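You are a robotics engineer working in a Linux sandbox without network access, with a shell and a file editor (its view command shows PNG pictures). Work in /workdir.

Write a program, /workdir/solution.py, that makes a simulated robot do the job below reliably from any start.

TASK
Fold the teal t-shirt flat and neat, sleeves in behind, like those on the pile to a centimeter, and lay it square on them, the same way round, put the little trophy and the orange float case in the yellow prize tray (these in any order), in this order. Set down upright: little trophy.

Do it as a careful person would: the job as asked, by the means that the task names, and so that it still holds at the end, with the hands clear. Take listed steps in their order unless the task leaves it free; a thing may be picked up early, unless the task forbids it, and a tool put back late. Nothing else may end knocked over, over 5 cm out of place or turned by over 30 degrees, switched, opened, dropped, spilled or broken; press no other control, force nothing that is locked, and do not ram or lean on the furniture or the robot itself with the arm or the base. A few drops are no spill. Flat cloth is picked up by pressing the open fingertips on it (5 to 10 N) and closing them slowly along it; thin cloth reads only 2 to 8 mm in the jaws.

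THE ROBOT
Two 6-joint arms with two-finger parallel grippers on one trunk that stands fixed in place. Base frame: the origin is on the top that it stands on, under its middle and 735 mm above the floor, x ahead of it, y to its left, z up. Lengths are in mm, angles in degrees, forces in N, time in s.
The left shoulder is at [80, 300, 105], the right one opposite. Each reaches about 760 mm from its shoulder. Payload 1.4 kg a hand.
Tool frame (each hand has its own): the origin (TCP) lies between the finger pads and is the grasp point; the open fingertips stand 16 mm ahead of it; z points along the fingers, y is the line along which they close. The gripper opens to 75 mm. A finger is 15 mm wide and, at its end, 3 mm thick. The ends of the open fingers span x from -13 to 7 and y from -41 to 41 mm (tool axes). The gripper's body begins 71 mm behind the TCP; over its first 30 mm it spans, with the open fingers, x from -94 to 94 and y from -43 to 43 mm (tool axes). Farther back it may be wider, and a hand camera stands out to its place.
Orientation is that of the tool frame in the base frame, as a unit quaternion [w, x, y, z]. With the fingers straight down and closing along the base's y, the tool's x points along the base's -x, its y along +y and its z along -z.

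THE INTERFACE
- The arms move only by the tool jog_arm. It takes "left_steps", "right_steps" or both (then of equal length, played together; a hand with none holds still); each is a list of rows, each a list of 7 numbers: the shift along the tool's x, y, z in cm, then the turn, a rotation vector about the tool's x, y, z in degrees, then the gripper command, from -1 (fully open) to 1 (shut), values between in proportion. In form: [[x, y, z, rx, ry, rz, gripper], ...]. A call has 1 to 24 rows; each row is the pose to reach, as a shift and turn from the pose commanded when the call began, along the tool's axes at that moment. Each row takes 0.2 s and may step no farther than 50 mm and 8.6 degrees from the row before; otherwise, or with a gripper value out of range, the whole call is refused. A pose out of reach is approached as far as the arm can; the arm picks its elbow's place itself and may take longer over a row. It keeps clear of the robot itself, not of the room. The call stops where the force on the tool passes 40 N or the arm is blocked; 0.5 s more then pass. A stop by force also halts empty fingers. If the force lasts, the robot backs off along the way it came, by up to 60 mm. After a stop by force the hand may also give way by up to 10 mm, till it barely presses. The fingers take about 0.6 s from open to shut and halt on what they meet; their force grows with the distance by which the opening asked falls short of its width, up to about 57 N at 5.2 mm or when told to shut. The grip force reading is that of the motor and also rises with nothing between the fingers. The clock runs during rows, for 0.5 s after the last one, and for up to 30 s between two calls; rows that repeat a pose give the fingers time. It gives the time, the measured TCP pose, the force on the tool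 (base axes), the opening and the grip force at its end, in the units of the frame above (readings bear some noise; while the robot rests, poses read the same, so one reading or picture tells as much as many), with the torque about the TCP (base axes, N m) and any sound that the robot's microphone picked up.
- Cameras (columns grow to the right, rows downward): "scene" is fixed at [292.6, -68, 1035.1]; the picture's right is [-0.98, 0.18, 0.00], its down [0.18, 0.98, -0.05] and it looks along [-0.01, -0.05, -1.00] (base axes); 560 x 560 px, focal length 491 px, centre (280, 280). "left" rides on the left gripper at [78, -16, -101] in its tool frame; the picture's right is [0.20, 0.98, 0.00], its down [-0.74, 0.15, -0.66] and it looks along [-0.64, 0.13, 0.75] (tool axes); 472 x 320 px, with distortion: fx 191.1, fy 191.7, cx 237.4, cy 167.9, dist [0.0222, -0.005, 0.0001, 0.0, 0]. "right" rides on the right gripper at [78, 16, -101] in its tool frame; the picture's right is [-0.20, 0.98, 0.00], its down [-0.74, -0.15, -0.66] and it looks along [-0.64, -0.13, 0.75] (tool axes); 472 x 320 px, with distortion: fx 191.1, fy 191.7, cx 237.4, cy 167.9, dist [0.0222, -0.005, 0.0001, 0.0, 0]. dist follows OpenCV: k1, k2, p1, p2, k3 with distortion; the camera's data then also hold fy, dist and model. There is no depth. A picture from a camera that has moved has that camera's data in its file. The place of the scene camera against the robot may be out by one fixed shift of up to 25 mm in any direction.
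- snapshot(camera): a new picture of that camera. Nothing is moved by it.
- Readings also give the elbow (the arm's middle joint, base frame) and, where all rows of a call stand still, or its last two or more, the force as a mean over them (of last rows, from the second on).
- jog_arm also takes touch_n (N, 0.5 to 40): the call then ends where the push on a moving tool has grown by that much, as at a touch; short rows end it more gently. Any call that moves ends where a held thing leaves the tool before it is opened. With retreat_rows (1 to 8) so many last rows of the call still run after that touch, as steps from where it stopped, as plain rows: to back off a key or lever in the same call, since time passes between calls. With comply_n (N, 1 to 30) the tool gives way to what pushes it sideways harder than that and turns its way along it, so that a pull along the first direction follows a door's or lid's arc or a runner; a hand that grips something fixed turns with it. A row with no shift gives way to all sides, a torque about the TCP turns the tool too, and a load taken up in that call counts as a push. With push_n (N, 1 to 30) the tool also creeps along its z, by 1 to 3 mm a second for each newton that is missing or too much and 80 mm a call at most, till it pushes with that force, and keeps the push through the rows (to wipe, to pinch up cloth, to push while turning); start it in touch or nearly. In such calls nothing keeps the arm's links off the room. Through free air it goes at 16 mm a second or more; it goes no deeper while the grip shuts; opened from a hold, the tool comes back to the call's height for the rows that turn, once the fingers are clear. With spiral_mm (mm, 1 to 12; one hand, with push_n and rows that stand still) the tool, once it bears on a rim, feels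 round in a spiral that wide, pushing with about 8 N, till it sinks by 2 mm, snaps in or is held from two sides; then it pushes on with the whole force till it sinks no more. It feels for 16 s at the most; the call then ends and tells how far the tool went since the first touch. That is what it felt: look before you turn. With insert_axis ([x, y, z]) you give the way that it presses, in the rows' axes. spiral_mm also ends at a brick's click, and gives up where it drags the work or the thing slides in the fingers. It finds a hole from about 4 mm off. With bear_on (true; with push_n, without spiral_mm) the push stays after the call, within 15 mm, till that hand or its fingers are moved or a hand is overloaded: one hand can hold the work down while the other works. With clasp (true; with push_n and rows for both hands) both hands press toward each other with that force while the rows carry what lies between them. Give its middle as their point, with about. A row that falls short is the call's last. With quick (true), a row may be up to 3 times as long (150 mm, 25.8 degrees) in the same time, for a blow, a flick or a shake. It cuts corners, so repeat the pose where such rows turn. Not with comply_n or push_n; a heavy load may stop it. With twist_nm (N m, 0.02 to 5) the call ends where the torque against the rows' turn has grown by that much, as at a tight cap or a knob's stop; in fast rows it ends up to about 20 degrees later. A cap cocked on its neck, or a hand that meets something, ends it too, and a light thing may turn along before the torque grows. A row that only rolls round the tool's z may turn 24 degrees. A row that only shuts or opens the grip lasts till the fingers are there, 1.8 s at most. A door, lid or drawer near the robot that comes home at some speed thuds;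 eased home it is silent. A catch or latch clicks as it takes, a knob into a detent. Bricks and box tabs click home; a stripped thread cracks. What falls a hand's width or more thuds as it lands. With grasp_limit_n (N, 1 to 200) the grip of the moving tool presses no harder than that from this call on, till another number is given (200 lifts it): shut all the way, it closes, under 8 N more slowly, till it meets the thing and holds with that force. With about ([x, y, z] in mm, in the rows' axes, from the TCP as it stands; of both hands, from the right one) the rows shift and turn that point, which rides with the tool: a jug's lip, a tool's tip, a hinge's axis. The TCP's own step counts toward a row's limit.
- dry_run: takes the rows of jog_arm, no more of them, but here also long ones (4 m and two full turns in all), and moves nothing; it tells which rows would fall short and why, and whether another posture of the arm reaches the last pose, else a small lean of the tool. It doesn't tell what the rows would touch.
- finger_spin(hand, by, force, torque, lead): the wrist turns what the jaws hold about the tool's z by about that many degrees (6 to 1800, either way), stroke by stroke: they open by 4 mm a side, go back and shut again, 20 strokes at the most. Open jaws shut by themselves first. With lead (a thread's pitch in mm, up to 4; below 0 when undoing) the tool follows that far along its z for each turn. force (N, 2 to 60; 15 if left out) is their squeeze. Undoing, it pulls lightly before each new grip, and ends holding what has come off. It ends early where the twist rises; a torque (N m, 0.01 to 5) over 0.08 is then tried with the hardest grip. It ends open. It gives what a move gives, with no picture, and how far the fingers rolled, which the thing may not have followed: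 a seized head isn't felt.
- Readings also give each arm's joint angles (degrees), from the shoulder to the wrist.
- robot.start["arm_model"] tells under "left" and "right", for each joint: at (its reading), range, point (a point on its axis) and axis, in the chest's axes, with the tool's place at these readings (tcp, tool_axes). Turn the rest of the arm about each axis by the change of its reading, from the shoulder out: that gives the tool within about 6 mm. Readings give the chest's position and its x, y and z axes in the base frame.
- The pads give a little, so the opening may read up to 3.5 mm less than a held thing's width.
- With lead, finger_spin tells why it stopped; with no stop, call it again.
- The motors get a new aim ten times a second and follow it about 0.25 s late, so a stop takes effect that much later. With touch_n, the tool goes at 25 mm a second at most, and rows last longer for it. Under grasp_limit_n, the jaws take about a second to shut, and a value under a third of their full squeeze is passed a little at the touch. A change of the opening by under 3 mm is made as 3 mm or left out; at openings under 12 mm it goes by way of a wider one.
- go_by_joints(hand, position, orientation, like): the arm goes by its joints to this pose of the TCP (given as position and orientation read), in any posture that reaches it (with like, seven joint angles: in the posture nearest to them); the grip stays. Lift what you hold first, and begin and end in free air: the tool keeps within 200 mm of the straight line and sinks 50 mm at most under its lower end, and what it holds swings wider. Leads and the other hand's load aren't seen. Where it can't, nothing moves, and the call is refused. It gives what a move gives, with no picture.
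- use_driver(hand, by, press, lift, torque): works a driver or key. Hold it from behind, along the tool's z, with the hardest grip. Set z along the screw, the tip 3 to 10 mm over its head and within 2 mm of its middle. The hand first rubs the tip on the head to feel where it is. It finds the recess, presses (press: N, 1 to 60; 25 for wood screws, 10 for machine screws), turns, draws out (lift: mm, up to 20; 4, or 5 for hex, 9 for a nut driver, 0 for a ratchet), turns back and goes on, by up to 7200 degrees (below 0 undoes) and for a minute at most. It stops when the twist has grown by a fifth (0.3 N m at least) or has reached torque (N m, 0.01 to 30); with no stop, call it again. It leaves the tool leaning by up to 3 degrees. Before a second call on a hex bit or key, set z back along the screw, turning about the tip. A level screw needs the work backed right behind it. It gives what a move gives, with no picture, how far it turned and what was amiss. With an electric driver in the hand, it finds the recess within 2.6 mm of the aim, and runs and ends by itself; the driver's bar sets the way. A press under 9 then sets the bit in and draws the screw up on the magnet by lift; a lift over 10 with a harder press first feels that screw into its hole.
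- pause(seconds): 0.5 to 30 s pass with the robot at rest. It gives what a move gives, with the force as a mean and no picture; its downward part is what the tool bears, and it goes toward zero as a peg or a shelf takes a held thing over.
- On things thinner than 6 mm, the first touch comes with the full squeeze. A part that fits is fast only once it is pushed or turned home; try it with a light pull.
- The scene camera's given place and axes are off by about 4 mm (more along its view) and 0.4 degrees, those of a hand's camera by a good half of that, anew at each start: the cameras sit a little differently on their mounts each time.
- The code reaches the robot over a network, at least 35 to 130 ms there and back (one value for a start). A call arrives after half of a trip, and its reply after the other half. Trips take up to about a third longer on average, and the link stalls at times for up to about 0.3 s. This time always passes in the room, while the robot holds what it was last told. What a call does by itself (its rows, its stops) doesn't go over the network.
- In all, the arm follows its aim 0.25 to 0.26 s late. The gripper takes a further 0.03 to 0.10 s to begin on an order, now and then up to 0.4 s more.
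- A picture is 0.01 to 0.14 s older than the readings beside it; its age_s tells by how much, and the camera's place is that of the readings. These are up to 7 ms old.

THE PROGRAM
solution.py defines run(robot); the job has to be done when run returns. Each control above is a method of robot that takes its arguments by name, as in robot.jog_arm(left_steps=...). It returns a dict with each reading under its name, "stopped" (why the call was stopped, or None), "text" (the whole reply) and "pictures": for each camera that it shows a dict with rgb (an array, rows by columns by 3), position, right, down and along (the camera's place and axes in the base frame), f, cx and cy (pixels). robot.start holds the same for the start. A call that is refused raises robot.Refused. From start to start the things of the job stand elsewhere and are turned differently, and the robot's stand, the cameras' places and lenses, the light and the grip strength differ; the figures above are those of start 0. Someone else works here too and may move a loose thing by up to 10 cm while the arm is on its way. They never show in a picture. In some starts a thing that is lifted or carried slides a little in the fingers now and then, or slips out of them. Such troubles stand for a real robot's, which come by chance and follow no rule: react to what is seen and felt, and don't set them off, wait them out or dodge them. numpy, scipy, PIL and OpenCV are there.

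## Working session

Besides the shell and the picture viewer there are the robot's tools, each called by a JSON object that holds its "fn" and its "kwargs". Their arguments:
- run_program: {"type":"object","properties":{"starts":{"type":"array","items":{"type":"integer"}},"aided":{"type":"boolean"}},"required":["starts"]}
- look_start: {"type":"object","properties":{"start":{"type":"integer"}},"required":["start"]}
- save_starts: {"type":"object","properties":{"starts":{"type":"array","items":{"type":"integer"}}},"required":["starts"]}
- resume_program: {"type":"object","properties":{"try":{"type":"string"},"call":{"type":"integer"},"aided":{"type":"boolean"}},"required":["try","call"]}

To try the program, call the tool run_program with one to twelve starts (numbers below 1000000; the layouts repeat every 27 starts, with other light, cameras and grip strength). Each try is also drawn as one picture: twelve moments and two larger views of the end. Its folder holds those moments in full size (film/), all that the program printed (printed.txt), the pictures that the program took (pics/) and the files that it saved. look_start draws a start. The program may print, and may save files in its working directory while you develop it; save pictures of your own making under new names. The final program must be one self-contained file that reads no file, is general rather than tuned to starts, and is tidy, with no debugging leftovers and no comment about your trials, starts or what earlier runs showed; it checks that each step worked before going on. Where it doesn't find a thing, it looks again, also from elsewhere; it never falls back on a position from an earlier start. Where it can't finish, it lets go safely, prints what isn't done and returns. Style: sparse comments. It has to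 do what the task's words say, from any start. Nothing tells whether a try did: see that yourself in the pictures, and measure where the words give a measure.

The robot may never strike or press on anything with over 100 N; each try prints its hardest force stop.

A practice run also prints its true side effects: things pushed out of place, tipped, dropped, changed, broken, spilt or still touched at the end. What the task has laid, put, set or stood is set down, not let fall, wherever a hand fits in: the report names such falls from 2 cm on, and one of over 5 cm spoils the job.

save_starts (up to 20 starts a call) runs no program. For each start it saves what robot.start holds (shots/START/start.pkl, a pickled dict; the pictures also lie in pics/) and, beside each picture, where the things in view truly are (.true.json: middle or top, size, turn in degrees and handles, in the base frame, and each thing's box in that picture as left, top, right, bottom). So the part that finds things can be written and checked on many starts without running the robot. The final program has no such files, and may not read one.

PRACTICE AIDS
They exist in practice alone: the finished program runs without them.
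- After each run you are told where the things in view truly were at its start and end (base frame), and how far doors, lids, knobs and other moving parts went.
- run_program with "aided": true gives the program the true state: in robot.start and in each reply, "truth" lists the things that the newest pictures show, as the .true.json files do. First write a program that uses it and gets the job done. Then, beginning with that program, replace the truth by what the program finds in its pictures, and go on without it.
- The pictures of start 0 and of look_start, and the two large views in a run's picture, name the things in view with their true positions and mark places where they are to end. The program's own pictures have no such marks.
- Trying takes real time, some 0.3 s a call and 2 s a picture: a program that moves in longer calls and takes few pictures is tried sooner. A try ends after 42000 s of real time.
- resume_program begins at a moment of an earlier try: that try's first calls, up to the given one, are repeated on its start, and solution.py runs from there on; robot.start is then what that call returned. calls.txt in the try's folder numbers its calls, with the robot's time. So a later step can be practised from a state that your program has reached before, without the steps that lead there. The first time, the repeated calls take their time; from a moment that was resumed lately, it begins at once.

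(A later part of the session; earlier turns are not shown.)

```bash
cd /workdir; cat dev/src/e_fold.py
```

```text
EDGE, NORMAL = edge_points(OUTLINE, 6)
SLEEVE_TIP, HEM_CORNER = HALF[8], HALF[11]
HALF_STRIP, FOLD_Z = 86.0, (5, 8)
P = dict(apex=(95, 48), endz=(22, 24), lines=((94.5, 84.5), (97.5, 80.5)), short=12, end=488, top=66, lean=35, bias=0, along=3,  #D
         cuff=(36, 17, 22), bite=36, wide=48, back=-15, high=122, aim=(4, 6))  #D

# Where the open fingers come down, their axes and opening, their way while closing, and the way farther into the cloth.
Pinch = namedtuple('Pinch', 'xy R gap shift deeper')


def hover(bot, aims):
    """Brings the fingertips exactly over their places on the cloth."""
    for arm, aim in aims.items():
        if np.linalg.norm(arm.aim.tip - aim.tip) > 60:
            bot.travel(arm, aim.tip + 65 * Z, aim.R)
    for height in (34, 22, 17):
        bot.move({arm: [aim.shifted(height * Z)] for arm, aim in aims.items()})
        if bot.trim(aims) < 2 and height < 30:
            break


def touch_down(bot, aims):
    hover(bot, aims)
    bot.move({arm: [aim.shifted(6 * Z), aim.but(press=2.5)] for arm, aim in aims.items()})
    for arm in aims:
        arm.aim = arm.aim.but(tip=with_z(arm.aim.tip, bot.where(arm)[0][2]))


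def rise(bot, arms, height=55):
    bot.move({arm: [arm.aim.shifted(z * Z, press=0) for z in (2, 18, height)] for arm in arms})


def slide(bot, pose, goal, spots, z):
    """Presses lightly on the cloth at each arm's spot and slides it to the goal."""
    aims, ways = {}, {}
    for arm, uv in spots.items():
        for farther in range(0, 100, 10):
            a, b = (with_z(placed(at, np.add(uv, [farther, 0])), z) for at in (pose, goal))
            far = max((a, b), key=arm.distance)
            aims[arm] = Aim(a, upright(arm, far + 20 * Z, roll=-0.6 * bearing(far[:2] - arm.base) * (uv[0] < 150)), 30, 0)
            if not any(arm.cramped(tip, aims[arm].R) for tip in (a, b)):
                break
        ways[arm] = (b - a) * (1 + 7 / (np.linalg.norm(b - a) + 3))
    touch_down(bot, aims)
    bot.move({arm: [arm.aim.but(press=3.5), arm.aim.shifted(way, press=3.5)] for arm, way in ways.items()}, step=20)
    rise(bot, spots)
    bot.park(*spots)


def shut(bot, ways):
    """Closes the fingers on cloth; a layer that springs out of them ends the call early, and the rest follows."""
    try:
        bot.move(ways)
    except Slip:
        bot.move({arm: way[-2:] for arm, way in ways.items()})


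def shut_along(bot, shifts, press):
    k = int(max(arm.aim.gap for arm in shifts) / 7)
    shut(bot, {arm: [arm.aim.shifted(with_z(shift, 0) * i / k, gap=arm.aim.gap * (1 - i / k), press=press) for i in [*range(k + 1), k]]
               for arm, shift in shifts.items()})


def pinch(bot, pinches, z=0.0, least=0.9):
    """Pinches up the cloth with each hand, and tells where its two fingertips came down."""
    touched, left = {}, pinches
    for attempt in range(4):
        touch_down(bot, {arm: Aim(with_z(p.xy + 5 * attempt * p.deeper, z), p.R, p.gap, 0) for arm, p in left.items()})
        for arm, p in left.items():
            tip, R = bot.where(arm)
            touched[arm] = tip[:2] + np.outer([1, -1], R[:2, 1]) * p.gap / 2
        shut_along(bot, {arm: p.shift for arm, p in left.items()}, 6 + attempt)
        log('gaps', [bot.opening(a) for a in left])  #D
        left = {arm: p for arm, p in left.items() if bot.opening(arm) < least}
        if not left:
            return touched
        for arm in left: peek(bot, arm, 'miss')  #D
        bot.move({arm: [arm.aim.shifted(3 * Z, gap=p.gap, press=0), arm.aim.shifted(25 * Z, gap=p.gap, press=0)] for arm, p in left.items()})
    raise Trouble('the cloth could not be pinched up')


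def check_held(bot, arms):
    if any(bot.opening(arm) < 0.4 for arm in arms):
        raise Slip('the cloth slipped out of the fingers')


def let_go(bot, ways, gap):
    """Opens the hands and draws them out along their ways, which strokes the pinched cloth flat."""
    bot.move({arm: [arm.aim.shifted(with_z(way * share, z), gap=gap) for share, z in ((0, 1), (0, 2), (1, 7), (1, 25), (1, 60))]
              for arm, way in ways.items()}, step=30)
    views = [bot.look(arm) for arm in ways]
    bot.park(*ways)
    return views


class Shirt:
    """The t-shirt on the table: its pose, and those of its edges that lie still."""

    def __init__(self, pose):
        self.pose, self.points, self.normals = pose, EDGE, NORMAL
        self.half = {1: None, -1: None}

    def track(self, view, guess=None):
        guess = self.pose if guess is None else guess
        self.pose, fitting = fit_pose([view], guess, self.points, self.normals, 3)
        log('track', self.pose, round(fitting.mean(), 2))  #D
        if FAKE: self.pose, fitting = np.array(guess, float), np.ones(1)  #D
        if fitting.mean() < 0.25:
            raise Trouble('the t-shirt does not lie as it should')

    def follow(self, view):
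        """Like track, but the arms may hide the cloth for the moment; tells whether a lengthwise edge was seen."""
        pose, fitting = fit_pose([view], self.pose, self.points, self.normals, 3)
        lengthwise = np.sum(fitting & (np.abs(self.normals[:, 1]) > 0.9))
        log('track', pose, round(fitting.mean(), 2), lengthwise)  #D
        sure = lengthwise >= 5 and fitting.mean() > 0.1
        if FAKE: sure = False  #D
        if sure:
            self.pose = pose
        return sure

    def lift_side(self, side):
        keep = self.points[:, 1] * side < 60
        self.points, self.normals = self.points[keep], self.normals[keep]

    def add_fold(self, views, side):
        us = np.arange(20.0, 426, 6)
        vs = side_line(views, self.pose, us, side * (HALF_STRIP + 4), FOLD_Z, 30)
        if FAKE: vs = us * 0 + side * 92  #D
        seen = np.isfinite(vs)
        log('fold', side, vs[::6])  #D
        if seen.mean() < 0.5:
            raise Trouble('a side did not fold in')
        self.points = np.vstack([self.points, np.c_[us, vs][seen]])
        self.normals = np.vstack([self.normals, np.tile([0, side], (seen.sum(), 1))])
        self.half[side] = side * np.interp(np.arange(437), us[seen], vs[seen])


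def folding_place(bot, shirt, side, things):
    """Where both hands reach a side of the t-shirt best, with the cloth clear of all else, and what that costs."""
    arm, other = bot.arms[::side]
    edge = shirt.points[::2]
    best = np.inf, None
    for x in range(60, 140, 5):
        for y in range(-100, 101, 5):
            goal = np.array([x, y, 0.0])
            gap = clearance(placed(goal, edge), things)
            cost = (0.5 * max(0, other.distance(placed(goal, [424, 154 * side])) - 595) + 0.03 * np.linalg.norm(goal[:2] - shirt.pose[:2])
                    + max(0, 145 - arm.distance(placed(goal, SLEEVE_TIP * [1, side]))) + 2.5 * max(0, 14 - gap) + 0.05 * abs(y))
            if cost < best[0]:
                best = cost, goal
    return best


def excess_width(view, shirt, side, expected):
    """How much too far out the new fold lies, near the sleeve and near the hem."""
    us = np.arange(60, 390, 6)
    wanted = HALF_STRIP if shirt.half[-side] is None else np.clip(2 * HALF_STRIP - shirt.half[-side][us], HALF_STRIP - 7, HALF_STRIP + 7)
    over = side * side_line([view], shirt.pose, us, side * (HALF_STRIP + 8), FOLD_Z, 30) - wanted - 3 * ramp(us, 200, 380) - expected
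    seen = np.abs(np.nan_to_num(over, nan=99)) < 20
    share = ramp(us[seen], 110, 330)
    A = np.vstack([np.c_[1 - share, share] / 6, [[0.2, 0], [0, 0.2], [0.2, -0.2]]])
    log('over', over[::5] + expected)  #D
    return expected + np.linalg.lstsq(A, np.r_[over[seen] / 6, 0, 0, 0], rcond=None)[0]


def fold_side(bot, shirt, side):
    """Lays one side with its sleeve over the back: the near hand takes the sleeve, the far one the hem."""
    arm, other = hands = bot.arms[::side]
    second = shirt.half[-side] is not None

    def spot(u, v):
        return placed(shirt.pose, [u, v * side])

    def way(deg):
        return unit(shirt.pose[2] + deg * side)

    sleeve, hem = spot(*SLEEVE_TIP) - 9 * way(103), spot(*(HEM_CORNER - [14.5, 6]))
    touched = pinch(bot, {arm: Pinch(sleeve, upright(arm, with_z(sleeve, 20), closing=bearing(way(103))), 28, -14 * way(103), -way(103)),
                          other: Pinch(hem, leaning(other, with_z(hem, 10), bearing(way(105)), 38), 28, -14 * way(105), -way(45))})
    grips = np.array([min(side * local(shirt.pose, touched[hand])[:, 1]) for hand in hands])
    starts = [hand.aim.but(press=0) for hand in hands]
    begins = [local(shirt.pose, start.tip) * [1, side] for start in starts]
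    ends = 2 * np.array(P['lines'][second]) - grips + P['short']
    if second:
        ends += 2 * np.clip([HALF_STRIP - shirt.half[-side][a:b].mean() for a, b in ((40, 180), (260, 400))], -7, 7)
    log('grips', grips, 'ends', ends)  #D
    shirt.lift_side(side)

    def at(k, t):
        """The hands rise and sink about as far as they advance, so that the cloth isn't pulled along the table."""
        (u, v), start = begins[k], starts[k]
        share = max(0, t - 0.18) / 0.82 if k else t
        gone, left = (v - ends[k]) * share, (v - ends[k]) * (1 - share)
        tip = with_z(spot(u, v - gone), min(start.tip[2] + 3 + 8 * min(1, 6 * t) + gone, P['apex'][k], P['endz'][k] + 0.9 * (left + P['short'])))
        return Aim(tip, start.R if k else tilted(arm, tip, rot(Z, -26 * side * t) @ start.R, 30 * min(1, t / 0.75)), 0, 0)

    for part in (range(6), range(6, 11), range(11, 15), range(15, 17)):
        bot.move({hand: [at(k, t / 16) for t in part] for k, hand in enumerate(hands)}, step=45)
        check_held(bot, hands)
        view = bot.scene()
        sure = shirt.follow(view)
    for expected, blind in ((P['short'] / 2, (7, 16)), (0, (0, 4))):
        pulls = np.clip(1.8 * excess_width(view, shirt, side, expected), *((0, 26 if expected else 12) if sure else blind))
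        log('pulls', pulls)  #D
        if pulls.max() < 3 and not expected:
            break
        bot.move({hand: [hand.aim.but(tip=with_z(hand.aim.tip[:2] - pull * way(90), z))] for hand, pull, z in zip(hands, pulls, P['endz'])})
        check_held(bot, hands)
        view = bot.scene()
        sure = shirt.follow(view)
    keep(view, 'S_held'); peek(bot, other, 'held'); log('held', np.array([local(shirt.pose, bot.where(h)[0])[1] * side for h in hands]))  #D

    def release(hand, z, length):
        low = hand.aim.but(tip=with_z(hand.aim.tip, z))
        return [low] + [low.shifted(with_z(-share * length * way(90), up), gap=18) for share, up in ((0, 0), (0, 0), (0.5, 0), (1, 2), (1, 20), (1, 60))]

    bot.move({arm: release(arm, P['cuff'][1 + second], P['cuff'][0]), other: release(other, 15, 12)})
    views = [bot.look(other)]
    bot.park(*hands)
    view = bot.scene()
    show(bot, 'flap', view); keep(views[0], other.name[0] + '_flap')  #D
    shirt.track(view)
    shirt.add_fold([view, views[0]], side)
    return view


def fold_in_half(bot, shirt, view):
    """Draws the shoulders low over the strip to its hem, so that the sleeves end inside and the front on top."""
    yaw, pinches, corners = shirt.pose[2], {}, {}
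    for arm in bot.arms:
        vs = np.arange(8.0, 76, 3)
        off = end_line([view], shirt.pose, -2, vs * arm.side, -1, 3, 30) - np.interp(vs, HALF[:6, 1], HALF[:6, 0])
        vs = arm.side * side_line([view], shirt.pose, np.arange(20.0, 50, 3), HALF_STRIP * arm.side, FOLD_Z, 30)
        if FAKE: off, vs = np.zeros(9), np.full(9, 91)  #D
        if min(np.isfinite(off).sum(), np.isfinite(vs).sum()) < 3:
            raise Trouble('a shoulder of the t-shirt was not seen')
        corners[arm] = np.array([9 + np.nanmedian(off), arm.side * np.nanmedian(vs)])
        out = unit(yaw + 132 * arm.side)
        pinches[arm] = Pinch(placed(shirt.pose, corners[arm]) - 10 * out, tool_axes(yaw - 138 * arm.side, P['lean']), 38, -19 * out, -out)
    touched = pinch(bot, pinches, z=3, least=1.0)
    grips = {arm: max(local(shirt.pose, tips), key=lambda uv: uv[0]) for arm, tips in touched.items()}
    starts = {arm: local(shirt.pose, arm.aim.tip) for arm in grips}
    shoulders = np.mean([*corners.values()], 0)
    us = np.arange(240, 390)
    middle = np.polyval(np.polyfit(us, (shirt.half[1] - shirt.half[-1])[us] / 2, 1), 400)
    log('corners', *corners.values(), 'grips', *grips.values(), 'middle', middle)  #D

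    def at(arm, share, z):
        u, v = starts[arm]
        u += (P['end'] + 2 * (shoulders[0] - 9) - grips[arm][0] - u) * share
        v += 7 * arm.side * min(1, 4 * share) + (middle + P['bias'] - shoulders[1]) * share
        return Aim(with_z(placed(shirt.pose, [u, v]), z), tool_axes(yaw - (138 - 96 * share) * arm.side, P['lean']), 0, 0)

    top = P['top']
    bot.move({arm: [at(arm, *point) for point in ((0, 12), (0.05, 30), (0.22, top - 15), (0.46, top - 5), (0.7, top), (0.89, top))] for arm in grips})
    check_held(bot, grips)
    bot.trim(grips)
    bot.move({arm: [at(arm, *point) for point in ((0.95, top - 10), (0.99, 40), (1, 20))] for arm in grips})
    show(bot, 'halfheld'); state('halfheld', shirt.pose)  #D
    let_go(bot, {arm: 22 * unit(yaw + 48 * arm.side) for arm in grips}, 22)
    show(bot, 'half'); state('half', shirt.pose)  #D
    return np.r_[placed(shirt.pose, [362 + shoulders[0], middle]), yaw + 180]


def fold(bot, pose, things):
    """Folds the t-shirt on the table, and tells about where the packet lies."""
    shirt = Shirt(pose)
    first = min((1, -1), key=lambda side: folding_place(bot, shirt, side, things)[0])
    for side in (first, -first):
        cost, goal = folding_place(bot, shirt, side, things)
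        log('goal', goal, cost)  #D
        arm, other = bot.arms[::side]
        spots = {arm: (50, 125 * side), other: (50, -125 * side)} if side == first else {other: (70, -60 * side), arm: (330, -60 * side)}
        if np.linalg.norm(goal[:2] - shirt.pose[:2]) > 6:
            slide(bot, shirt.pose, goal, spots, 0 if side == first else 4)
            shirt.track(bot.scene(), goal)
        view = fold_side(bot, shirt, side)
    return fold_in_half(bot, shirt, view)
```

```bash
cd /workdir; cat dev/src/f_stack.py
```

```text
PACKET_Z = 6, 14


def shove(bot, arm, pose, goal, z=7.0, force=4.0):
    """Presses the open fingers on the packet's middle and slides and turns it to the goal."""
    a, b = with_z(pose, z), with_z(goal, z)
    angle, length = wrapped(goal[2] - pose[2]), np.linalg.norm(b - a)
    # The packet lags behind the hand, in its turn less so while it also slides.
    angle += np.clip(2 * angle, -6, 6) * (1 - 0.8 * min(1, length / 80)) + 0.06 * angle
    b = b + (b - a) * 9 / (length + 4)
    first, last = (bearing(p[:2] - arm.base) for p in (a, b))
    R = rot(Z, (first + last - angle) / 2) @ FINGERS_DOWN
    R = within_reach(arm, max((a, b), key=arm.distance) + 12 * Z, R)
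    bot.travel(arm, a + 90 * Z, R)
    bot.move({arm: [Aim(a + 45 * Z, R, 70, 0)]})
    bot.trim([arm])
    bot.move({arm: [Aim(a + 10 * Z, R, 70, 0), Aim(a, R, 70, force - 1)]}, step=15)
    level = bot.where(arm)[0][2]
    log('shove', arm.name, pose, goal, 'level', level, 'tilt', np.degrees(np.arccos(-R[2, 2])))  #D
    count = int(max(abs(angle) / 7.5, np.linalg.norm(b - a) / 22)) + 1
    bot.move({arm: [Aim(with_z(a + (b - a) * t, level), rot(Z, angle * t) @ R, 70, force) for t in np.linspace(0, 1, count + 1)]})
    rise(bot, [arm], 80)
    bot.park(arm)


def packet_on_table(bot, guess, closely=True):
    """The packet's pose and size, and the pictures of it."""
    views = [bot.scene()]
    keep(views[0], 'S_packet')  #D
    if FAKE: return np.array(guess), np.array([224, 186]), packet_views(bot, guess, 25)  #D
    score, pose = spot_packet(views, guess, 10, 160, 30)
    log('spot', pose, score)  #D
    if score < 0.85 or closely:
        views += packet_views(bot, pose if score > 0.85 else guess, 25)
        score, pose = spot_packet(views, guess, 10, 160, 30)
    if score < 0.5:
        raise Trouble('the folded t-shirt was not found')
    pose, size = measure_packet(views, pose, PACKET_Z)
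    log('packet', pose, size, score); state('packet', pose)  #D
    return pose, size, views


def move_packet(bot, pose, goal, closely=False):
    shove(bot, min(bot.arms, key=lambda arm: max(arm.distance(pose), arm.distance(goal))), pose, goal)
    return packet_on_table(bot, goal, closely)


def beside(pile):
    return np.r_[placed(pile, [0, -272]), pile[2]]


def turn_round(bot, pose, pile, things):
    """Slides the packet to a free place and turns it about the same way round as the pile."""
    spots = np.stack(np.meshgrid(np.arange(220, 380, 10.0), np.arange(-80, 160, 10.0)), -1).reshape(-1, 2)
    room = min(spots, key=lambda xy: 10 * max(0, 170 - clearance(xy, things)) + 0.2 * np.linalg.norm(xy - beside(pile)[:2])
               + max(0, min(arm.distance(xy) for arm in bot.arms) - 360))
    pose = move_packet(bot, pose, np.r_[room, pose[2]])[0]
    for _ in range(4):
        pose = move_packet(bot, pose, np.r_[room, pile[2]])[0]
        if abs(wrapped(pile[2] - pose[2])) < 20:
            return pose
    raise Trouble('the folded t-shirt could not be turned round')


def bring_beside(bot, pose, pile):
    """Slides the packet square to the pile's right."""
    for _ in range(4):
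        pose, size, views = move_packet(bot, pose, beside(pile), True)
        angle, off = abs(wrapped(pile[2] - pose[2])), np.abs(local(beside(pile), pose))
        if angle < 2.5 and off[0] < 7 and off[1] < 15:
            break
    if angle > 10 or off.max() > 30:
        raise Trouble('the folded t-shirt could not be brought to the pile')
    return pose, size, views


def edge_axes(yaw, lean):
    """Closing across the packet, with the fingers leaning toward its middle."""
    return rot(Z, yaw - 90) @ rot(Y, -lean) @ rot(Z, 90) @ FINGERS_DOWN


def take_edge(bot, arm, inner, yaw, wide):
    """Pinches the packet's left edge whole: one fingertip presses at `inner`, the other closes along the table."""
    def at(gap, z, press=0):
        R = within_reach(arm, with_z(inner, 10), edge_axes(yaw, min(35, np.degrees(np.arcsin(7 / max(gap, 10))))))
        half = R[:, 1] * np.sign(R[:2, 1] @ unit(yaw + 90)) * max(gap, 8) / 2
        return Aim(with_z(inner + half[:2], z + abs(half[2])), R, gap, press)

    bot.travel(arm, *at(wide, 90)[:2])
    for z in (55, 40):
        bot.move({arm: [at(wide, z)]})
        bot.trim([arm])
    bot.move({arm: [at(wide, 10), at(wide, 0, 3)]}, step=15)
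    z = min(0, bot.where(arm)[0][2] - at(wide, 0).tip[2])
    shut(bot, {arm: [at(gap, z, 6) for gap in (*range(wide, 26, -6), 25, 21, 17, 13.5, 10, 5, 0, 0)]})
    log('edge gap', bot.opening(arm), 'z', z, bot.where(arm)[0] - with_z(inner, 0))  #D


def draw_onto_pile(bot, pose, views, pile):
    """Takes the packet by its left edge, lifts that edge over the pile and draws the rest after it."""
    arm, along = bot.left, P['along']
    edge = side_line(views, pose, np.arange(-28.0, 13, 4), 94, PACKET_Z)
    if FAKE: edge = np.full(9, 94)  #D
    if np.isfinite(edge).sum() < 3:
        raise Trouble('the left edge of the folded t-shirt was not seen')
    for deeper in (0, 3, 6):
        take_edge(bot, arm, placed(pose, [along, np.nanmedian(edge) - P['bite'] - deeper]), pose[2], P['wide'] + deeper)
        if bot.opening(arm) > 2.5:
            break
        bot.move({arm: [arm.aim.shifted(z * Z, gap=44, press=0) for z in (3, 4, 70)]})
    else:
        raise Trouble('the folded t-shirt could not be gripped')
    peek(bot, arm, 'edge'); corners_log(bot, 'edge', pile)  #D
    first, last = (local(frame, bot.where(arm)[0])[1] for frame in (pile, pose))
    last += P['aim'][1]
    back, high = P['back'], P['high']
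    for part in (((first, 25, 15), (first + 15, 75, 0), (-130, high - 10, back), (-30, high, back)),
                 ((last - 45, high - 7, back + 5), (last - 15, 72, 5)), ((last, 56, 25),)):
        bot.move({arm: [Aim(with_z(placed(pile, [along + P['aim'][0], v]), z), edge_axes(pile[2], lean), 0, 0) for v, z, lean in part]}, step=25)
        check_held(bot, [arm])
        bot.trim([arm])
        peek(bot, arm, 'over')  #D
    log('CORN hand', local(pile, bot.where(arm)[0]), last)  #D
    let_go(bot, {arm: 25 * unit(pile[2] + 90)}, 24)
    corners_log(bot, 'laid', pile)  #D


def on_pile(bot, pile):
    """How far the left, right, fold and collar edges of the uppermost t-shirt lie beyond those of the pile."""
    views = packet_views(bot, pile, 70, ((-60, 0, 0), (0, 30, 90), (0, -30, -90)), gap=0)
    return views


def stack(bot, pose, pile, things):
    pose = turn_round(bot, pose, pile, things)
    pile = fit_pile(bot, pile)
    if pile is None:
        raise Trouble('the pile of t-shirts is not where it was')
    pose, size, views = bring_beside(bot, pose, pile)
    log('CORN size', size); corners_log(bot, 'before', pile)  #D
    draw_onto_pile(bot, pose, views, pile)
    on_pile(bot, pile); packet_views(bot, pile, 70, ((60, 0, 0),), gap=0)  #D
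    if np.nanmax(np.abs(size - PILE_SIZE[:2])) > 14:
        raise Trouble(f'it is folded to {size[0]:.0f} by {size[1]:.0f} mm, unlike those on the pile')
```

```bash
cd /workdir; cat dev/src/g_main.py; cat dev/dbg.py; cat dev/e30.py
```

```text
CARRY_Z = 40.0


def hand_points(tip, R, gap):
    """Points along the edges of both fingers, and under the camera."""
    edges = np.linspace(FINGER[:4] * [0.8, 0.6, 1] - [0, 0, 3], FINGER[4:], 8).reshape(-1, 3) + [0, gap / 2, 0]
    camera = [(x, y, -82) for x in (55, 75, 95) for y in (-30, 0, 30)]
    return (np.vstack([edges, edges * [1, -1, 1], camera]) - TIP) @ R.T + tip


def way_around(a, b, obstacle, room=70):
    """The places from a to b, by a detour where the straight line comes too near the obstacle."""
    def nearest(places):
        line = np.vstack([np.linspace(p, q, 30) for p, q in zip([a] + places, places)])
        return np.linalg.norm(line - obstacle, axis=1).min()

    ways = [[b]] + [[obstacle + r * unit(deg), b] for r in (85, 110, 140) for deg in range(0, 360, 20)]
    room = min(room, *(np.linalg.norm(p - obstacle) - 2 for p in (a, b)))
    return min(ways, key=lambda way: 20 * max(0, room - nearest(way)) + np.linalg.norm(np.diff([a] + way, axis=0), axis=1).sum())


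def choose_grasp(arm, name, pose, others):
    """The axes and the width for gripping a small thing low down, leaning as little as may be."""
    tip, options = with_z(pose, 2), []
    outward = bearing(tip[:2] - arm.base)
    for quarter in range(4):
        heading, width = pose[2] + 90 * quarter, SIZES[name][1 - quarter % 2]
        for lean in range(0, 51, 3) if abs(wrapped(heading - outward)) < 100 else []:
            R = tool_axes(heading, lean)
            if arm.reaches(tip + (CARRY_Z + 6) * Z, R) and not arm.cramped(tip, R):
                room = clearance(hand_points(tip, R, width + 24), others)
                options.append((lean + 0.4 * width + 0.1 * abs(wrapped(heading - outward)) + 5 * max(0, 10 - room), R, width))
                break
    if not options:
        raise Trouble(f'the {name} is out of reach')
    return min(options, key=lambda option: option[0])[1:]


def look_closely(bot, arm, name, near, floor=0.0):
    view = bot.look(arm)
    pose, fit = locate([view], name, near, 110, floor)
    keep(view, 'r_close_' + name.split()[-1]); log('close', name, pose, round(fit, 2), 'true', truth_of(name))  #D
    if FAKE: return np.array(near)  #D
    if fit < LEAST_FIT[name]:
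        raise Trouble(f'the {name} is not where it was')
    return pose


def pick(bot, arm, name, pose, others):
    """Grips a small thing low down and lifts it; tells where the fingers were and how wide it is."""
    for _ in range(5):
        R, width = choose_grasp(arm, name, pose, others)
        gap = min(75, width + 30)
        if np.linalg.norm(arm.aim.tip[:2] - pose[:2]) > 1 and arm.aim.tip[2] < 80:
            bot.move({arm: [arm.aim.but(tip=with_z(arm.aim.tip, 85))]})
        bot.travel(arm, with_z(pose, 85), R)
        bot.move({arm: [arm.aim.but(gap=gap)] * 2})
        seen = look_closely(bot, arm, name, pose)
        moved, pose = np.linalg.norm(seen[:2] - pose[:2]), seen
        if moved > 15:
            continue
        R, width = choose_grasp(arm, name, pose, others)
        gap = min(75, width + 30)
        for z in (64, 36):
            bot.move({arm: [Aim(with_z(pose, z), R, gap, 0)]})
            bot.trim([arm])
        seen = look_closely(bot, arm, name, pose)
        moved, pose = np.linalg.norm(seen[:2] - pose[:2]), seen
        if moved < 8:
            break
    else:
        raise Trouble(f'the {name} did not stay in its place')
    bot.move({arm: [Aim(with_z(pose, 18), R, gap, 0)]})
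    bot.trim([arm])
    bot.move({arm: [Aim(with_z(pose, 5), R, gap, 0), Aim(with_z(pose, 2), R, gap, 1.5)]})
    grip = Aim(with_z(pose, bot.where(arm)[0][2] + 1), R, gap, 0)
    bot.move({arm: [grip]})
    for _ in range(4):
        before = bot.opening(arm)
        bot.move({arm: [grip.but(gap=0)] * 4}, grasp_limit_n=20)
        if before - bot.opening(arm) < 1:
            break
    grip = grip.but(tip=with_z(pose, bot.where(arm)[0][2]), gap=0)
    log('grip', name, grip.tip, 'gap', bot.opening(arm), 'tilt', np.degrees(np.arccos(-R[2, 2])))  #D
    if FAKE: bot.read[arm.name + '_finger_gap'] = width  #D
    if not width - 4.5 < bot.opening(arm) < width + 3:
        raise Trouble(f'the {name} was not gripped squarely')
    bot.move({arm: [grip.shifted(10 * Z), grip.shifted(CARRY_Z * Z)]}, step=15)
    return grip, width


def carry_way(arm, goal, avoid):
    """The aims that take a held thing level to the goal, done turning before the hand comes near its own foot."""
    start = arm.aim
    corners = [start.tip[:2]] + ([goal.tip[:2]] if avoid is None else way_around(start.tip[:2], goal.tip[:2], avoid[:2]))
    line = np.vstack([np.linspace(a, b, int(np.linalg.norm(b - a) / 22) + 2)[1:] for a, b in zip(corners, corners[1:])])
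    turned = next((k for k, xy in enumerate(line, 1) if k > 1 and arm.distance(xy) < 260), len(line))
    turned = max(1, min(turned, len(line) - 2))
    return [start.toward(goal, min(1, k / turned)).but(tip=with_z(xy, goal.tip[2])) for k, xy in enumerate(line, 1)]


def slots(arm, name, grip, width, tray, others):
    """The places in the tray for a held thing, with the hand's axes there, the roomiest first."""
    inside = np.array(SIZES[TRAY][:2]) / 2 - 4
    length = sum(SIZES[name][:2]) - width
    body = np.array([(a * length, b * width, 5) for a in np.linspace(-0.5, 0.5, 7) for b in np.linspace(-0.5, 0.5, 7)])
    shape = np.vstack([body @ rot(Z, bearing(grip.R[:2, 1]) + 90).T, hand_points(grip.tip[2] * Z, grip.R, width + 10)]) + TRAY_FLOOR * Z
    first = all(clearance(pose[None, :2], [(tray, SIZES[TRAY])]) > 0 for pose, _ in others)
    options = []
    for angle in tray[2] - bearing(grip.R[:2, 1]) + np.arange(0, 360, 15):
        for slot in with_z(placed(tray, [(u, v) for u in (-18, 0, 18) for v in range(-36, 37, 6)]), 0):
            points = shape @ rot(Z, angle).T + slot
            room = min((inside - np.abs(local(tray, points[points[:, 2] < 31]))).min(), clearance(points, others))
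            off = abs(wrapped(bearing(grip.R[:2, 1]) + angle - 90 - bearing(slot[:2] - arm.base)))
            along = local(tray, points[:len(body)])[:, 1]
            spare = max(along.min(), -along.max())
            if room > 2 and off < 118:
                merit = min(room, 9) + 0.2 * spare + 0.01 * arm.distance(slot) * (name == TROPHY) if first else min(room, 14)
                options.append((0.02 * off - merit, slot, rot(Z, angle) @ grip.R))
    return [option[1:] for option in sorted(options, key=lambda option: option[0])]


def choose_slot(bot, arm, options, grip, avoid):
    """The first of the places that the arm can get to; None if this grip allows none."""
    for slot, R in options[:120]:
        if not arm.cramped(slot, R) and all(arm.reaches(slot + z * Z, R) for z in (5, CARRY_Z + 6)):
            goal = Aim(slot + (grip.tip[2] + CARRY_Z) * Z, R, 0, 0)
            inward = with_z(arm.base - slot[:2], 0) / arm.distance(slot)
            if bot.can_follow(arm, carry_way(arm, goal, avoid) + [goal.shifted(8 * inward - CARRY_Z * Z)]):
                return slot, R
    return None


def nearer_place(arm, grip, others):
    """A free place on the table from which a thing can be gripped upright, and the hand's axes there."""
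    places = [np.array([x, y, 0.0]) for x in range(340, 481, 20) for y in range(-380, -100, 20)]
    for place in sorted(places, key=lambda p: 3 * max(0, 90 - clearance(p[None, :2], others)) + abs(arm.distance(p) - 400)):
        R = rot(Z, bearing(place[:2] - arm.base) - bearing(grip.tip[:2] - arm.base)) @ grip.R
        if all(arm.reaches(place + z * Z, R) for z in (2, CARRY_Z + 6)):
            return place, R
    return with_z(grip.tip, 0), grip.R


def lower(bot, arm, goal, level):
    """Lowers the held thing till it stands; False, with the thing raised again, if it stands too high."""
    def at(z, press=0):
        return goal.but(tip=with_z(goal.tip, z), press=press)

    for z in (goal.tip[2] - 4, level + 12):
        bot.trim([arm])
        bot.move({arm: [at(z)]})
    if bot.where(arm)[0][2] < level + 19:
        bot.move({arm: [at(level + 3), at(level - 1, 2)]}, step=6)
    log('set', bot.where(arm)[0] - at(level).tip, bot.opening(arm))  #D
    if bot.where(arm)[0][2] < level + 8:
        return True
    bot.move({arm: [goal]})
    return False


def leave(bot, arm, width):
    rest = arm.aim.but(tip=with_z(arm.aim.tip, bot.where(arm)[0][2] + 1), press=0)
    bot.move({arm: [rest, rest.but(gap=width + 8), rest.but(gap=width + 8)]})
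    bot.move({arm: [rest.shifted(z * Z, gap=width + wider) for z, wider in ((6, 10), (14, 16), (40, 16), (85, 16))]}, step=25)
    peek(bot, arm, 'set')  #D
    bot.park(arm)


def moved_tray(views, tray):
    """The tray's new pose if the pictures clearly show that it has been moved, else None."""
    seen, fit = locate(views, TRAY, tray, 110)
    before = fit_score([(view, colour_votes(view, tray)) for view in views], SHAPES[TRAY], tray, 0.0, halo=1.0)
    log('tray', seen, round(fit, 2), round(before, 2), 'true', truth_of(TRAY))  #D
    if fit > max(LEAST_FIT[TRAY], before + 0.14) and np.linalg.norm(seen[:2] - tray[:2]) > 8:
        return np.r_[seen[:2], tray[2] + wrapped(seen[2] - tray[2], 180)]
    return None


def put_in_tray(bot, name, found):
    arm, tray = bot.right, found[TRAY]
    others = {other: (found[other], SIZES[other]) for other in found if other not in (name, TRAY)}
    avoid = found.get(TROPHY) if name == CASE else None
    grip, width = pick(bot, arm, name, found[name], [*others.values(), (tray, SIZES[TRAY])])
    for attempt in range(5):
        slot = choose_slot(bot, arm, slots(arm, name, grip, width, tray, others.values()), grip, avoid) if attempt < 4 else None
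        place, R = slot or nearer_place(arm, grip, [*others.values(), (tray, SIZES[TRAY])])
        goal = Aim(with_z(place, grip.tip[2] + CARRY_Z), R, 0, 0)
        way, views = carry_way(arm, goal, avoid), []
        # The held thing hides the tray's far rim at the end of the way, but not shortly before.
        for part in filter(None, (way[:-3], way[-3:])):
            bot.move({arm: part})
            views.append(bot.look(arm))
            keep(views[-1], 'r_tray')  #D
        if FAKE: bot.read[arm.name + '_finger_gap'] = width  #D
        if abs(bot.opening(arm) - width) > 6:
            raise Slip(f'the {name} slipped out of the fingers')
        seen = moved_tray(views + [bot.scene()], tray) if slot else None
        if seen is None and lower(bot, arm, goal, grip.tip[2] + TRAY_FLOOR * bool(slot)):
            return leave(bot, arm, width)
        if seen is not None:
            for other, (pose, size) in others.items():
                if clearance(pose[None, :2], [(tray, SIZES[TRAY])]) < 0:
                    others[other] = np.r_[placed(seen, local(tray, pose)), pose[2] + seen[2] - tray[2]], size
            tray = seen
    raise Trouble(f'no place was found for the {name}')


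def fill_tray(bot):
    for attempt in range(8):
        found, inside = survey(bot, attempt > 0)
        if FAKE: inside = [TROPHY, CASE][:attempt]  #D
        left = [name for name in (TROPHY, CASE) if name not in inside]
        ready = [name for name in left if name in found and TRAY in found]
        if attempt == 7 or not ready:
            break
        try:
            put_in_tray(bot, min(ready, key=lambda name: bot.right.distance(found[name])), found)
        except Trouble as trouble:
            log('trouble', trouble)  #D
            withdraw(bot, 60)
    if left:
        raise Trouble('not seen standing in the tray: ' + ', '.join(left))


def withdraw(bot, gap):
    """Sets down what the hands hold, opens them and takes them away."""
    for arm in bot.arms:
        bot.adopt(arm, arm.aim.gap)
        if arm.aim.gap == 0 and bot.opening(arm) > 0.8:
            with suppress(Trouble, bot.robot.Refused):
                bot.move({arm: [arm.aim.but(tip=with_z(arm.aim.tip, min(arm.aim.tip[2], 5)))]}, touch_n=5)
    for arm in bot.arms:
        for _ in range(2):
            with suppress(Trouble, bot.robot.Refused):
                bot.adopt(arm, arm.aim.gap)
                if arm.aim.tip[2] < 190:
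                    wide = max(min(gap, bot.opening(arm) + 25), bot.opening(arm))
                    bot.move({arm: [arm.aim.shifted(z * Z, gap=wide) for z in (1, 2, 3, max(10, 95 - arm.aim.tip[2]))]})
                bot.park(arm)
                break


def do_shirt(bot):
    pose = calibrate(bot)
    save_cal(bot)  #D
    pile = find_pile(bot, pose)
    pole = [(np.array([0, 0, deg]), (92, 38, 999)) for deg in range(0, 180, 45)]
    things = [(at, SIZES[name]) for name, at in survey(bot)[0].items()] + pole + [(pile, PILE_SIZE + [6, 16, 0])]
    stack(bot, fold(bot, pose, things), pile, things)


def run(robot):
    P.update(**eval(variant(robot)))  #D
    bot = Bot(robot)
    for job, step in (('the t-shirt', do_shirt), ('the prize tray', fill_tray)):
        try:
            step(bot)
        except (Trouble, robot.Refused, ArithmeticError, LookupError, ValueError, cv2.error) as trouble:
            log('FAILED', __import__('traceback').format_exc())  #D
            print(f'Not done, {job}: {trouble}')
            withdraw(bot, 30)


import json, os, pickle, time
np.set_printoptions(precision=1, suppress=True, linewidth=200)
T0 = time.time()
LAST = {}


def log(*a):
    with open('log.txt', 'a') as f:
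        print(f'[{time.time() - T0:.0f}]', *a, file=f)


_check = Bot.check
def check(self, arms):
    for arm in arms:
        tip, R = self.where(arm)
        log(f" t={self.read['t']:.1f} {arm.name[0]} aim={arm.aim[0]} d={tip - arm.aim[0]} dr={turn_vector(R @ arm.aim.R.T)} F={np.array(self.read[arm.name + '_ft_force'])} gap={self.opening(arm)} gf={self.read[arm.name + '_gripper_force']}", self.read['stopped'] or '')
        with open('joints.txt', 'a') as f:
            print(json.dumps([arm.name, arm.asked[2].tolist(), self.joints(arm).tolist(), self.read[arm.name + '_ft_force'], tip.tolist(), arm.aim[0].tolist(), self.read[arm.name + '_moment']]), file=f)
    if self.read['stopped'] or 'reach' in self.read['text'] or 'short' in self.read['text']:
        log([l for l in self.read['text'].split('\n') if 'reach' in l or 'stop' in l or 'short' in l])
    _check(self, arms)
Bot.check = check


def snapshot(self, camera):
    r = self.robot.snapshot(camera=camera)
    LAST['truth'] = r.get('truth', [])
    for t in LAST['truth']:
        if 'centre' in t: LAST.setdefault('all', {})[t['name'] + str(t['name'].startswith('folded') and t['centre'][2] > 20)] = t
    return View(r['pictures'][camera])
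Bot.snapshot = snapshot


def keep(view, tag):
    LAST['k'] = LAST.get('k', 0) + 1
    os.makedirs('v', exist_ok=True)
    name = f"v/{LAST['k']:02d}_{tag}"
    cv2.imwrite(name + '.png', view.rgb[:, :, ::-1])
    pickle.dump(dict(pos=view.pos, R=view.R, f=view.f, c=view.c, k=view.k, truth=LAST.get('truth'), all=LAST.get('all'), free=view.free > 0), open(name + '.pkl', 'wb'))
    log('pic', name)
    return view


def true_shirt():
    return [t for t in LAST['truth'] if t['name'] == 'teal t-shirt'][0]


def show(bot, tag, view=None):
    keep(view or bot.scene(), 'S_' + tag)
    try:
        t = true_shirt()
        log(tag, {k: t[k] for k in t if k not in ('name', 'box', 'corners')})
    except IndexError:
        pass


def peek(bot, arm, tag):
    keep(bot.look(arm), arm.name[0] + '_' + tag)


def true_frame(side):
    t = true_shirt()
    k = 0 if side > 0 else 1
    seen = np.array([t['neck'], t['own_corners'][k], t['own_corners'][3 - k]])[:, :2]
    model = np.array([(0, 0), (434, 166.5 * side), (88, 252 * side)])
    return least_squares(lambda x: (placed(x, model) - seen).ravel(), np.r_[seen[0], 0]).x


def variant(robot):
    return VAR.get(round(float(robot.start['pictures']['scene']['f']), 1), '{}')


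def save_cal(bot):
    pickle.dump((bot.scene_error, bot.left.errors, bot.right.errors), open('cal.pkl', 'wb'))
    log('cal', bot.scene_error, bot.left.errors, bot.right.errors)


FAKE = os.environ.get('FAKE')


def resume(robot, start, cal):
    first = robot.start
    robot.start = pickle.load(open(f'/workdir/shots/{start}/start.pkl', 'rb'))
    bot = Bot(robot)
    if not FAKE:
        bot.scene_error, bot.left.errors, bot.right.errors = pickle.load(open(f'/workdir/runs/{cal}/cal.pkl', 'rb'))
    bot.read = robot.pause(seconds=0.5)
    for arm in bot.arms:
        bot.adopt(arm, 30)
        bot.park(arm)
    return bot


def nth():
    """How many tries have been made since the build."""
    return 0 if FAKE else max(int(d[:3]) for d in os.listdir('/workdir/runs') if os.path.exists(f'/workdir/runs/{d}/printed.txt')) - BUILT - 1


def truth_of(name):
    t = [t for t in LAST.get('all', {}).values() if t['name'] == name]
    if not t: return np.full(3, np.nan)
    t = max(t, key=lambda t: t['centre'][2])
    return np.r_[t['centre'][:2], t.get('yaw', 0)]


def true_pile():
    return truth_of('folded teal t-shirt') - [0, 0, 90]


def state(tag, frame):
    a = LAST.get('all', {})
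    if 'teal t-shirtFalse' in a:
        t = a['teal t-shirtFalse']
        log('STATE', tag, 'centre', local(frame, t['centre']), 'neck', local(frame, t['neck']), 'top', t['top_z'], 'corners', local(frame, np.array(t['own_corners'])).ravel(),
            'pile', *[np.r_[local(frame, a[k]['centre']), a[k]['yaw'] - 90 - frame[2]] for k in ('folded teal t-shirtTrue', 'folded teal t-shirtFalse') if k in a])


def corners_log(bot, tag, pile, arm=None):
    keep(bot.scene(), 'S_' + tag)
    if FAKE: return
    if 'teal t-shirtFalse' not in LAST.get('all', {}): return
    t = LAST['all']['teal t-shirtFalse']
    c = np.array(t['corners']); l = local(pile, c); o = np.argsort(bearing_all(l - l.mean(0)))
    log('CORN', tag, *np.round(np.c_[l, c[:, 2]][o]).astype(int), 'neck', np.round(np.r_[local(pile, t['neck']), t['neck'][2]]), 'hem', np.round(np.c_[local(pile, np.array(t['own_corners'][:2])), np.array(t['own_corners'])[:2, 2]]).ravel(), 'top', t['top_z'], 'pile', local(pile, true_pile()), round(true_pile()[2] - pile[2]))


def bearing_all(l):
    return np.arctan2(l[:, 1], l[:, 0])




def side_looks(bot, pile):
    arm = bot.left
    for uv, heading in (((0, -150), 90), ((-165, -10), 0)):
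        with suppress(Trouble):
            tip = with_z(placed(pile, uv), 45)
            R = tool_axes(pile[2] + heading, 32)
            bot.travel(arm, tip + 70 * Z, R)
            bot.move({arm: [Aim(tip, R, 75, 0)]})
            peek(bot, arm, 'side')
            bot.move({arm: [Aim(tip + 70 * Z, R, 75, 0)]})
    bot.park(arm)




def fold_side2(bot, shirt, side, tries):
    arm, other = hands = bot.arms[::side]
    second = shirt.half[-side] is not None

    def spot(u, v):
        return placed(shirt.pose, [u, v * side])

    def way(deg):
        return unit(shirt.pose[2] + deg * side)

    sleeve, hem = spot(*SLEEVE_TIP) - 9 * way(103), spot(*(HEM_CORNER - [14.5, 6]))
    touched = pinch(bot, {arm: Pinch(sleeve, upright(arm, with_z(sleeve, 20), closing=bearing(way(103))), 28, -14 * way(103), -way(103)),
                          other: Pinch(hem, leaning(other, with_z(hem, 10), bearing(way(105)), 38), 28, -14 * way(105), -way(45))})
    grips = np.array([min(side * local(shirt.pose, touched[hand])[:, 1]) for hand in hands])
    starts = [hand.aim.but(press=0) for hand in hands]
    begins = [local(shirt.pose, start.tip) * [1, side] for start in starts]
    ends = 2 * np.array(P['lines'][second]) - grips + P['short']
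    if second:
        ends += 2 * np.clip([HALF_STRIP - shirt.half[-side][a:b].mean() for a, b in ((40, 180), (260, 400))], -7, 7)
    log('grips', grips, 'ends', ends)
    shirt.lift_side(side)

    def at(k, t):
        (u, v), start = begins[k], starts[k]
        share = np.interp(t, *V['hem']) if k else t
        gone, left = (v - ends[k]) * share, (v - ends[k]) * (1 - share)
        tip = with_z(spot(u + V['du'][k] * min(1, 3 * share), v - gone), min(start.tip[2] + 3 + 8 * min(1, 6 * t) + V['rise'][k] * gone, V['apex'][k], P['endz'][k] + 0.9 * (left + P['short'])))
        return Aim(tip, start.R if k else tilted(arm, tip, rot(Z, -26 * side * t) @ start.R, 30 * min(1, t / 0.75)), 0, 0)

    for n, change in enumerate(tries):
        if n:
            bot.move({hand: [at(k, t / 16) for t in range(14, -1, -1)] for k, hand in enumerate(hands)}, step=45)
            bot.move({hand: [hand.aim.shifted(with_z(12 * way(90), 0)), hand.aim] for hand in hands})
            view = bot.scene(); keep(view, 'S_open'); peek(bot, other, 'open'); peek(bot, arm, 'open'); shirt.follow(view)
        V = {**dict(hem=([0.18, 1], [0, 1]), apex=P['apex'], du=(0, 0), rise=(1, 1)), **change}
        for part in (range(6), range(6, 11), range(11, 15), range(15, 17)):
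            bot.move({hand: [at(k, t / 16) for t in part] for k, hand in enumerate(hands)}, step=45)
            check_held(bot, hands)
            view = bot.scene()
            sure = shirt.follow(view)
            keep(view, 'S_arc'); peek(bot, other, 'arc'); peek(bot, arm, 'arc')
        log('RESULT', change, excess_width(view, shirt, side, 6))


def run(robot):
    bot = resume(robot, 12, '052_start12')
    shirt = Shirt(np.array([78.9, 55.4, -1.1]))
    shirt.lift_side(1)
    view = bot.scene()
    shirt.track(view)
    shirt.add_fold([view], 1)
    shirt.track(view)
    fold_side2(bot, shirt, -1, [[{}, {}], [dict(apex=(95, 36))]][nth()])
```

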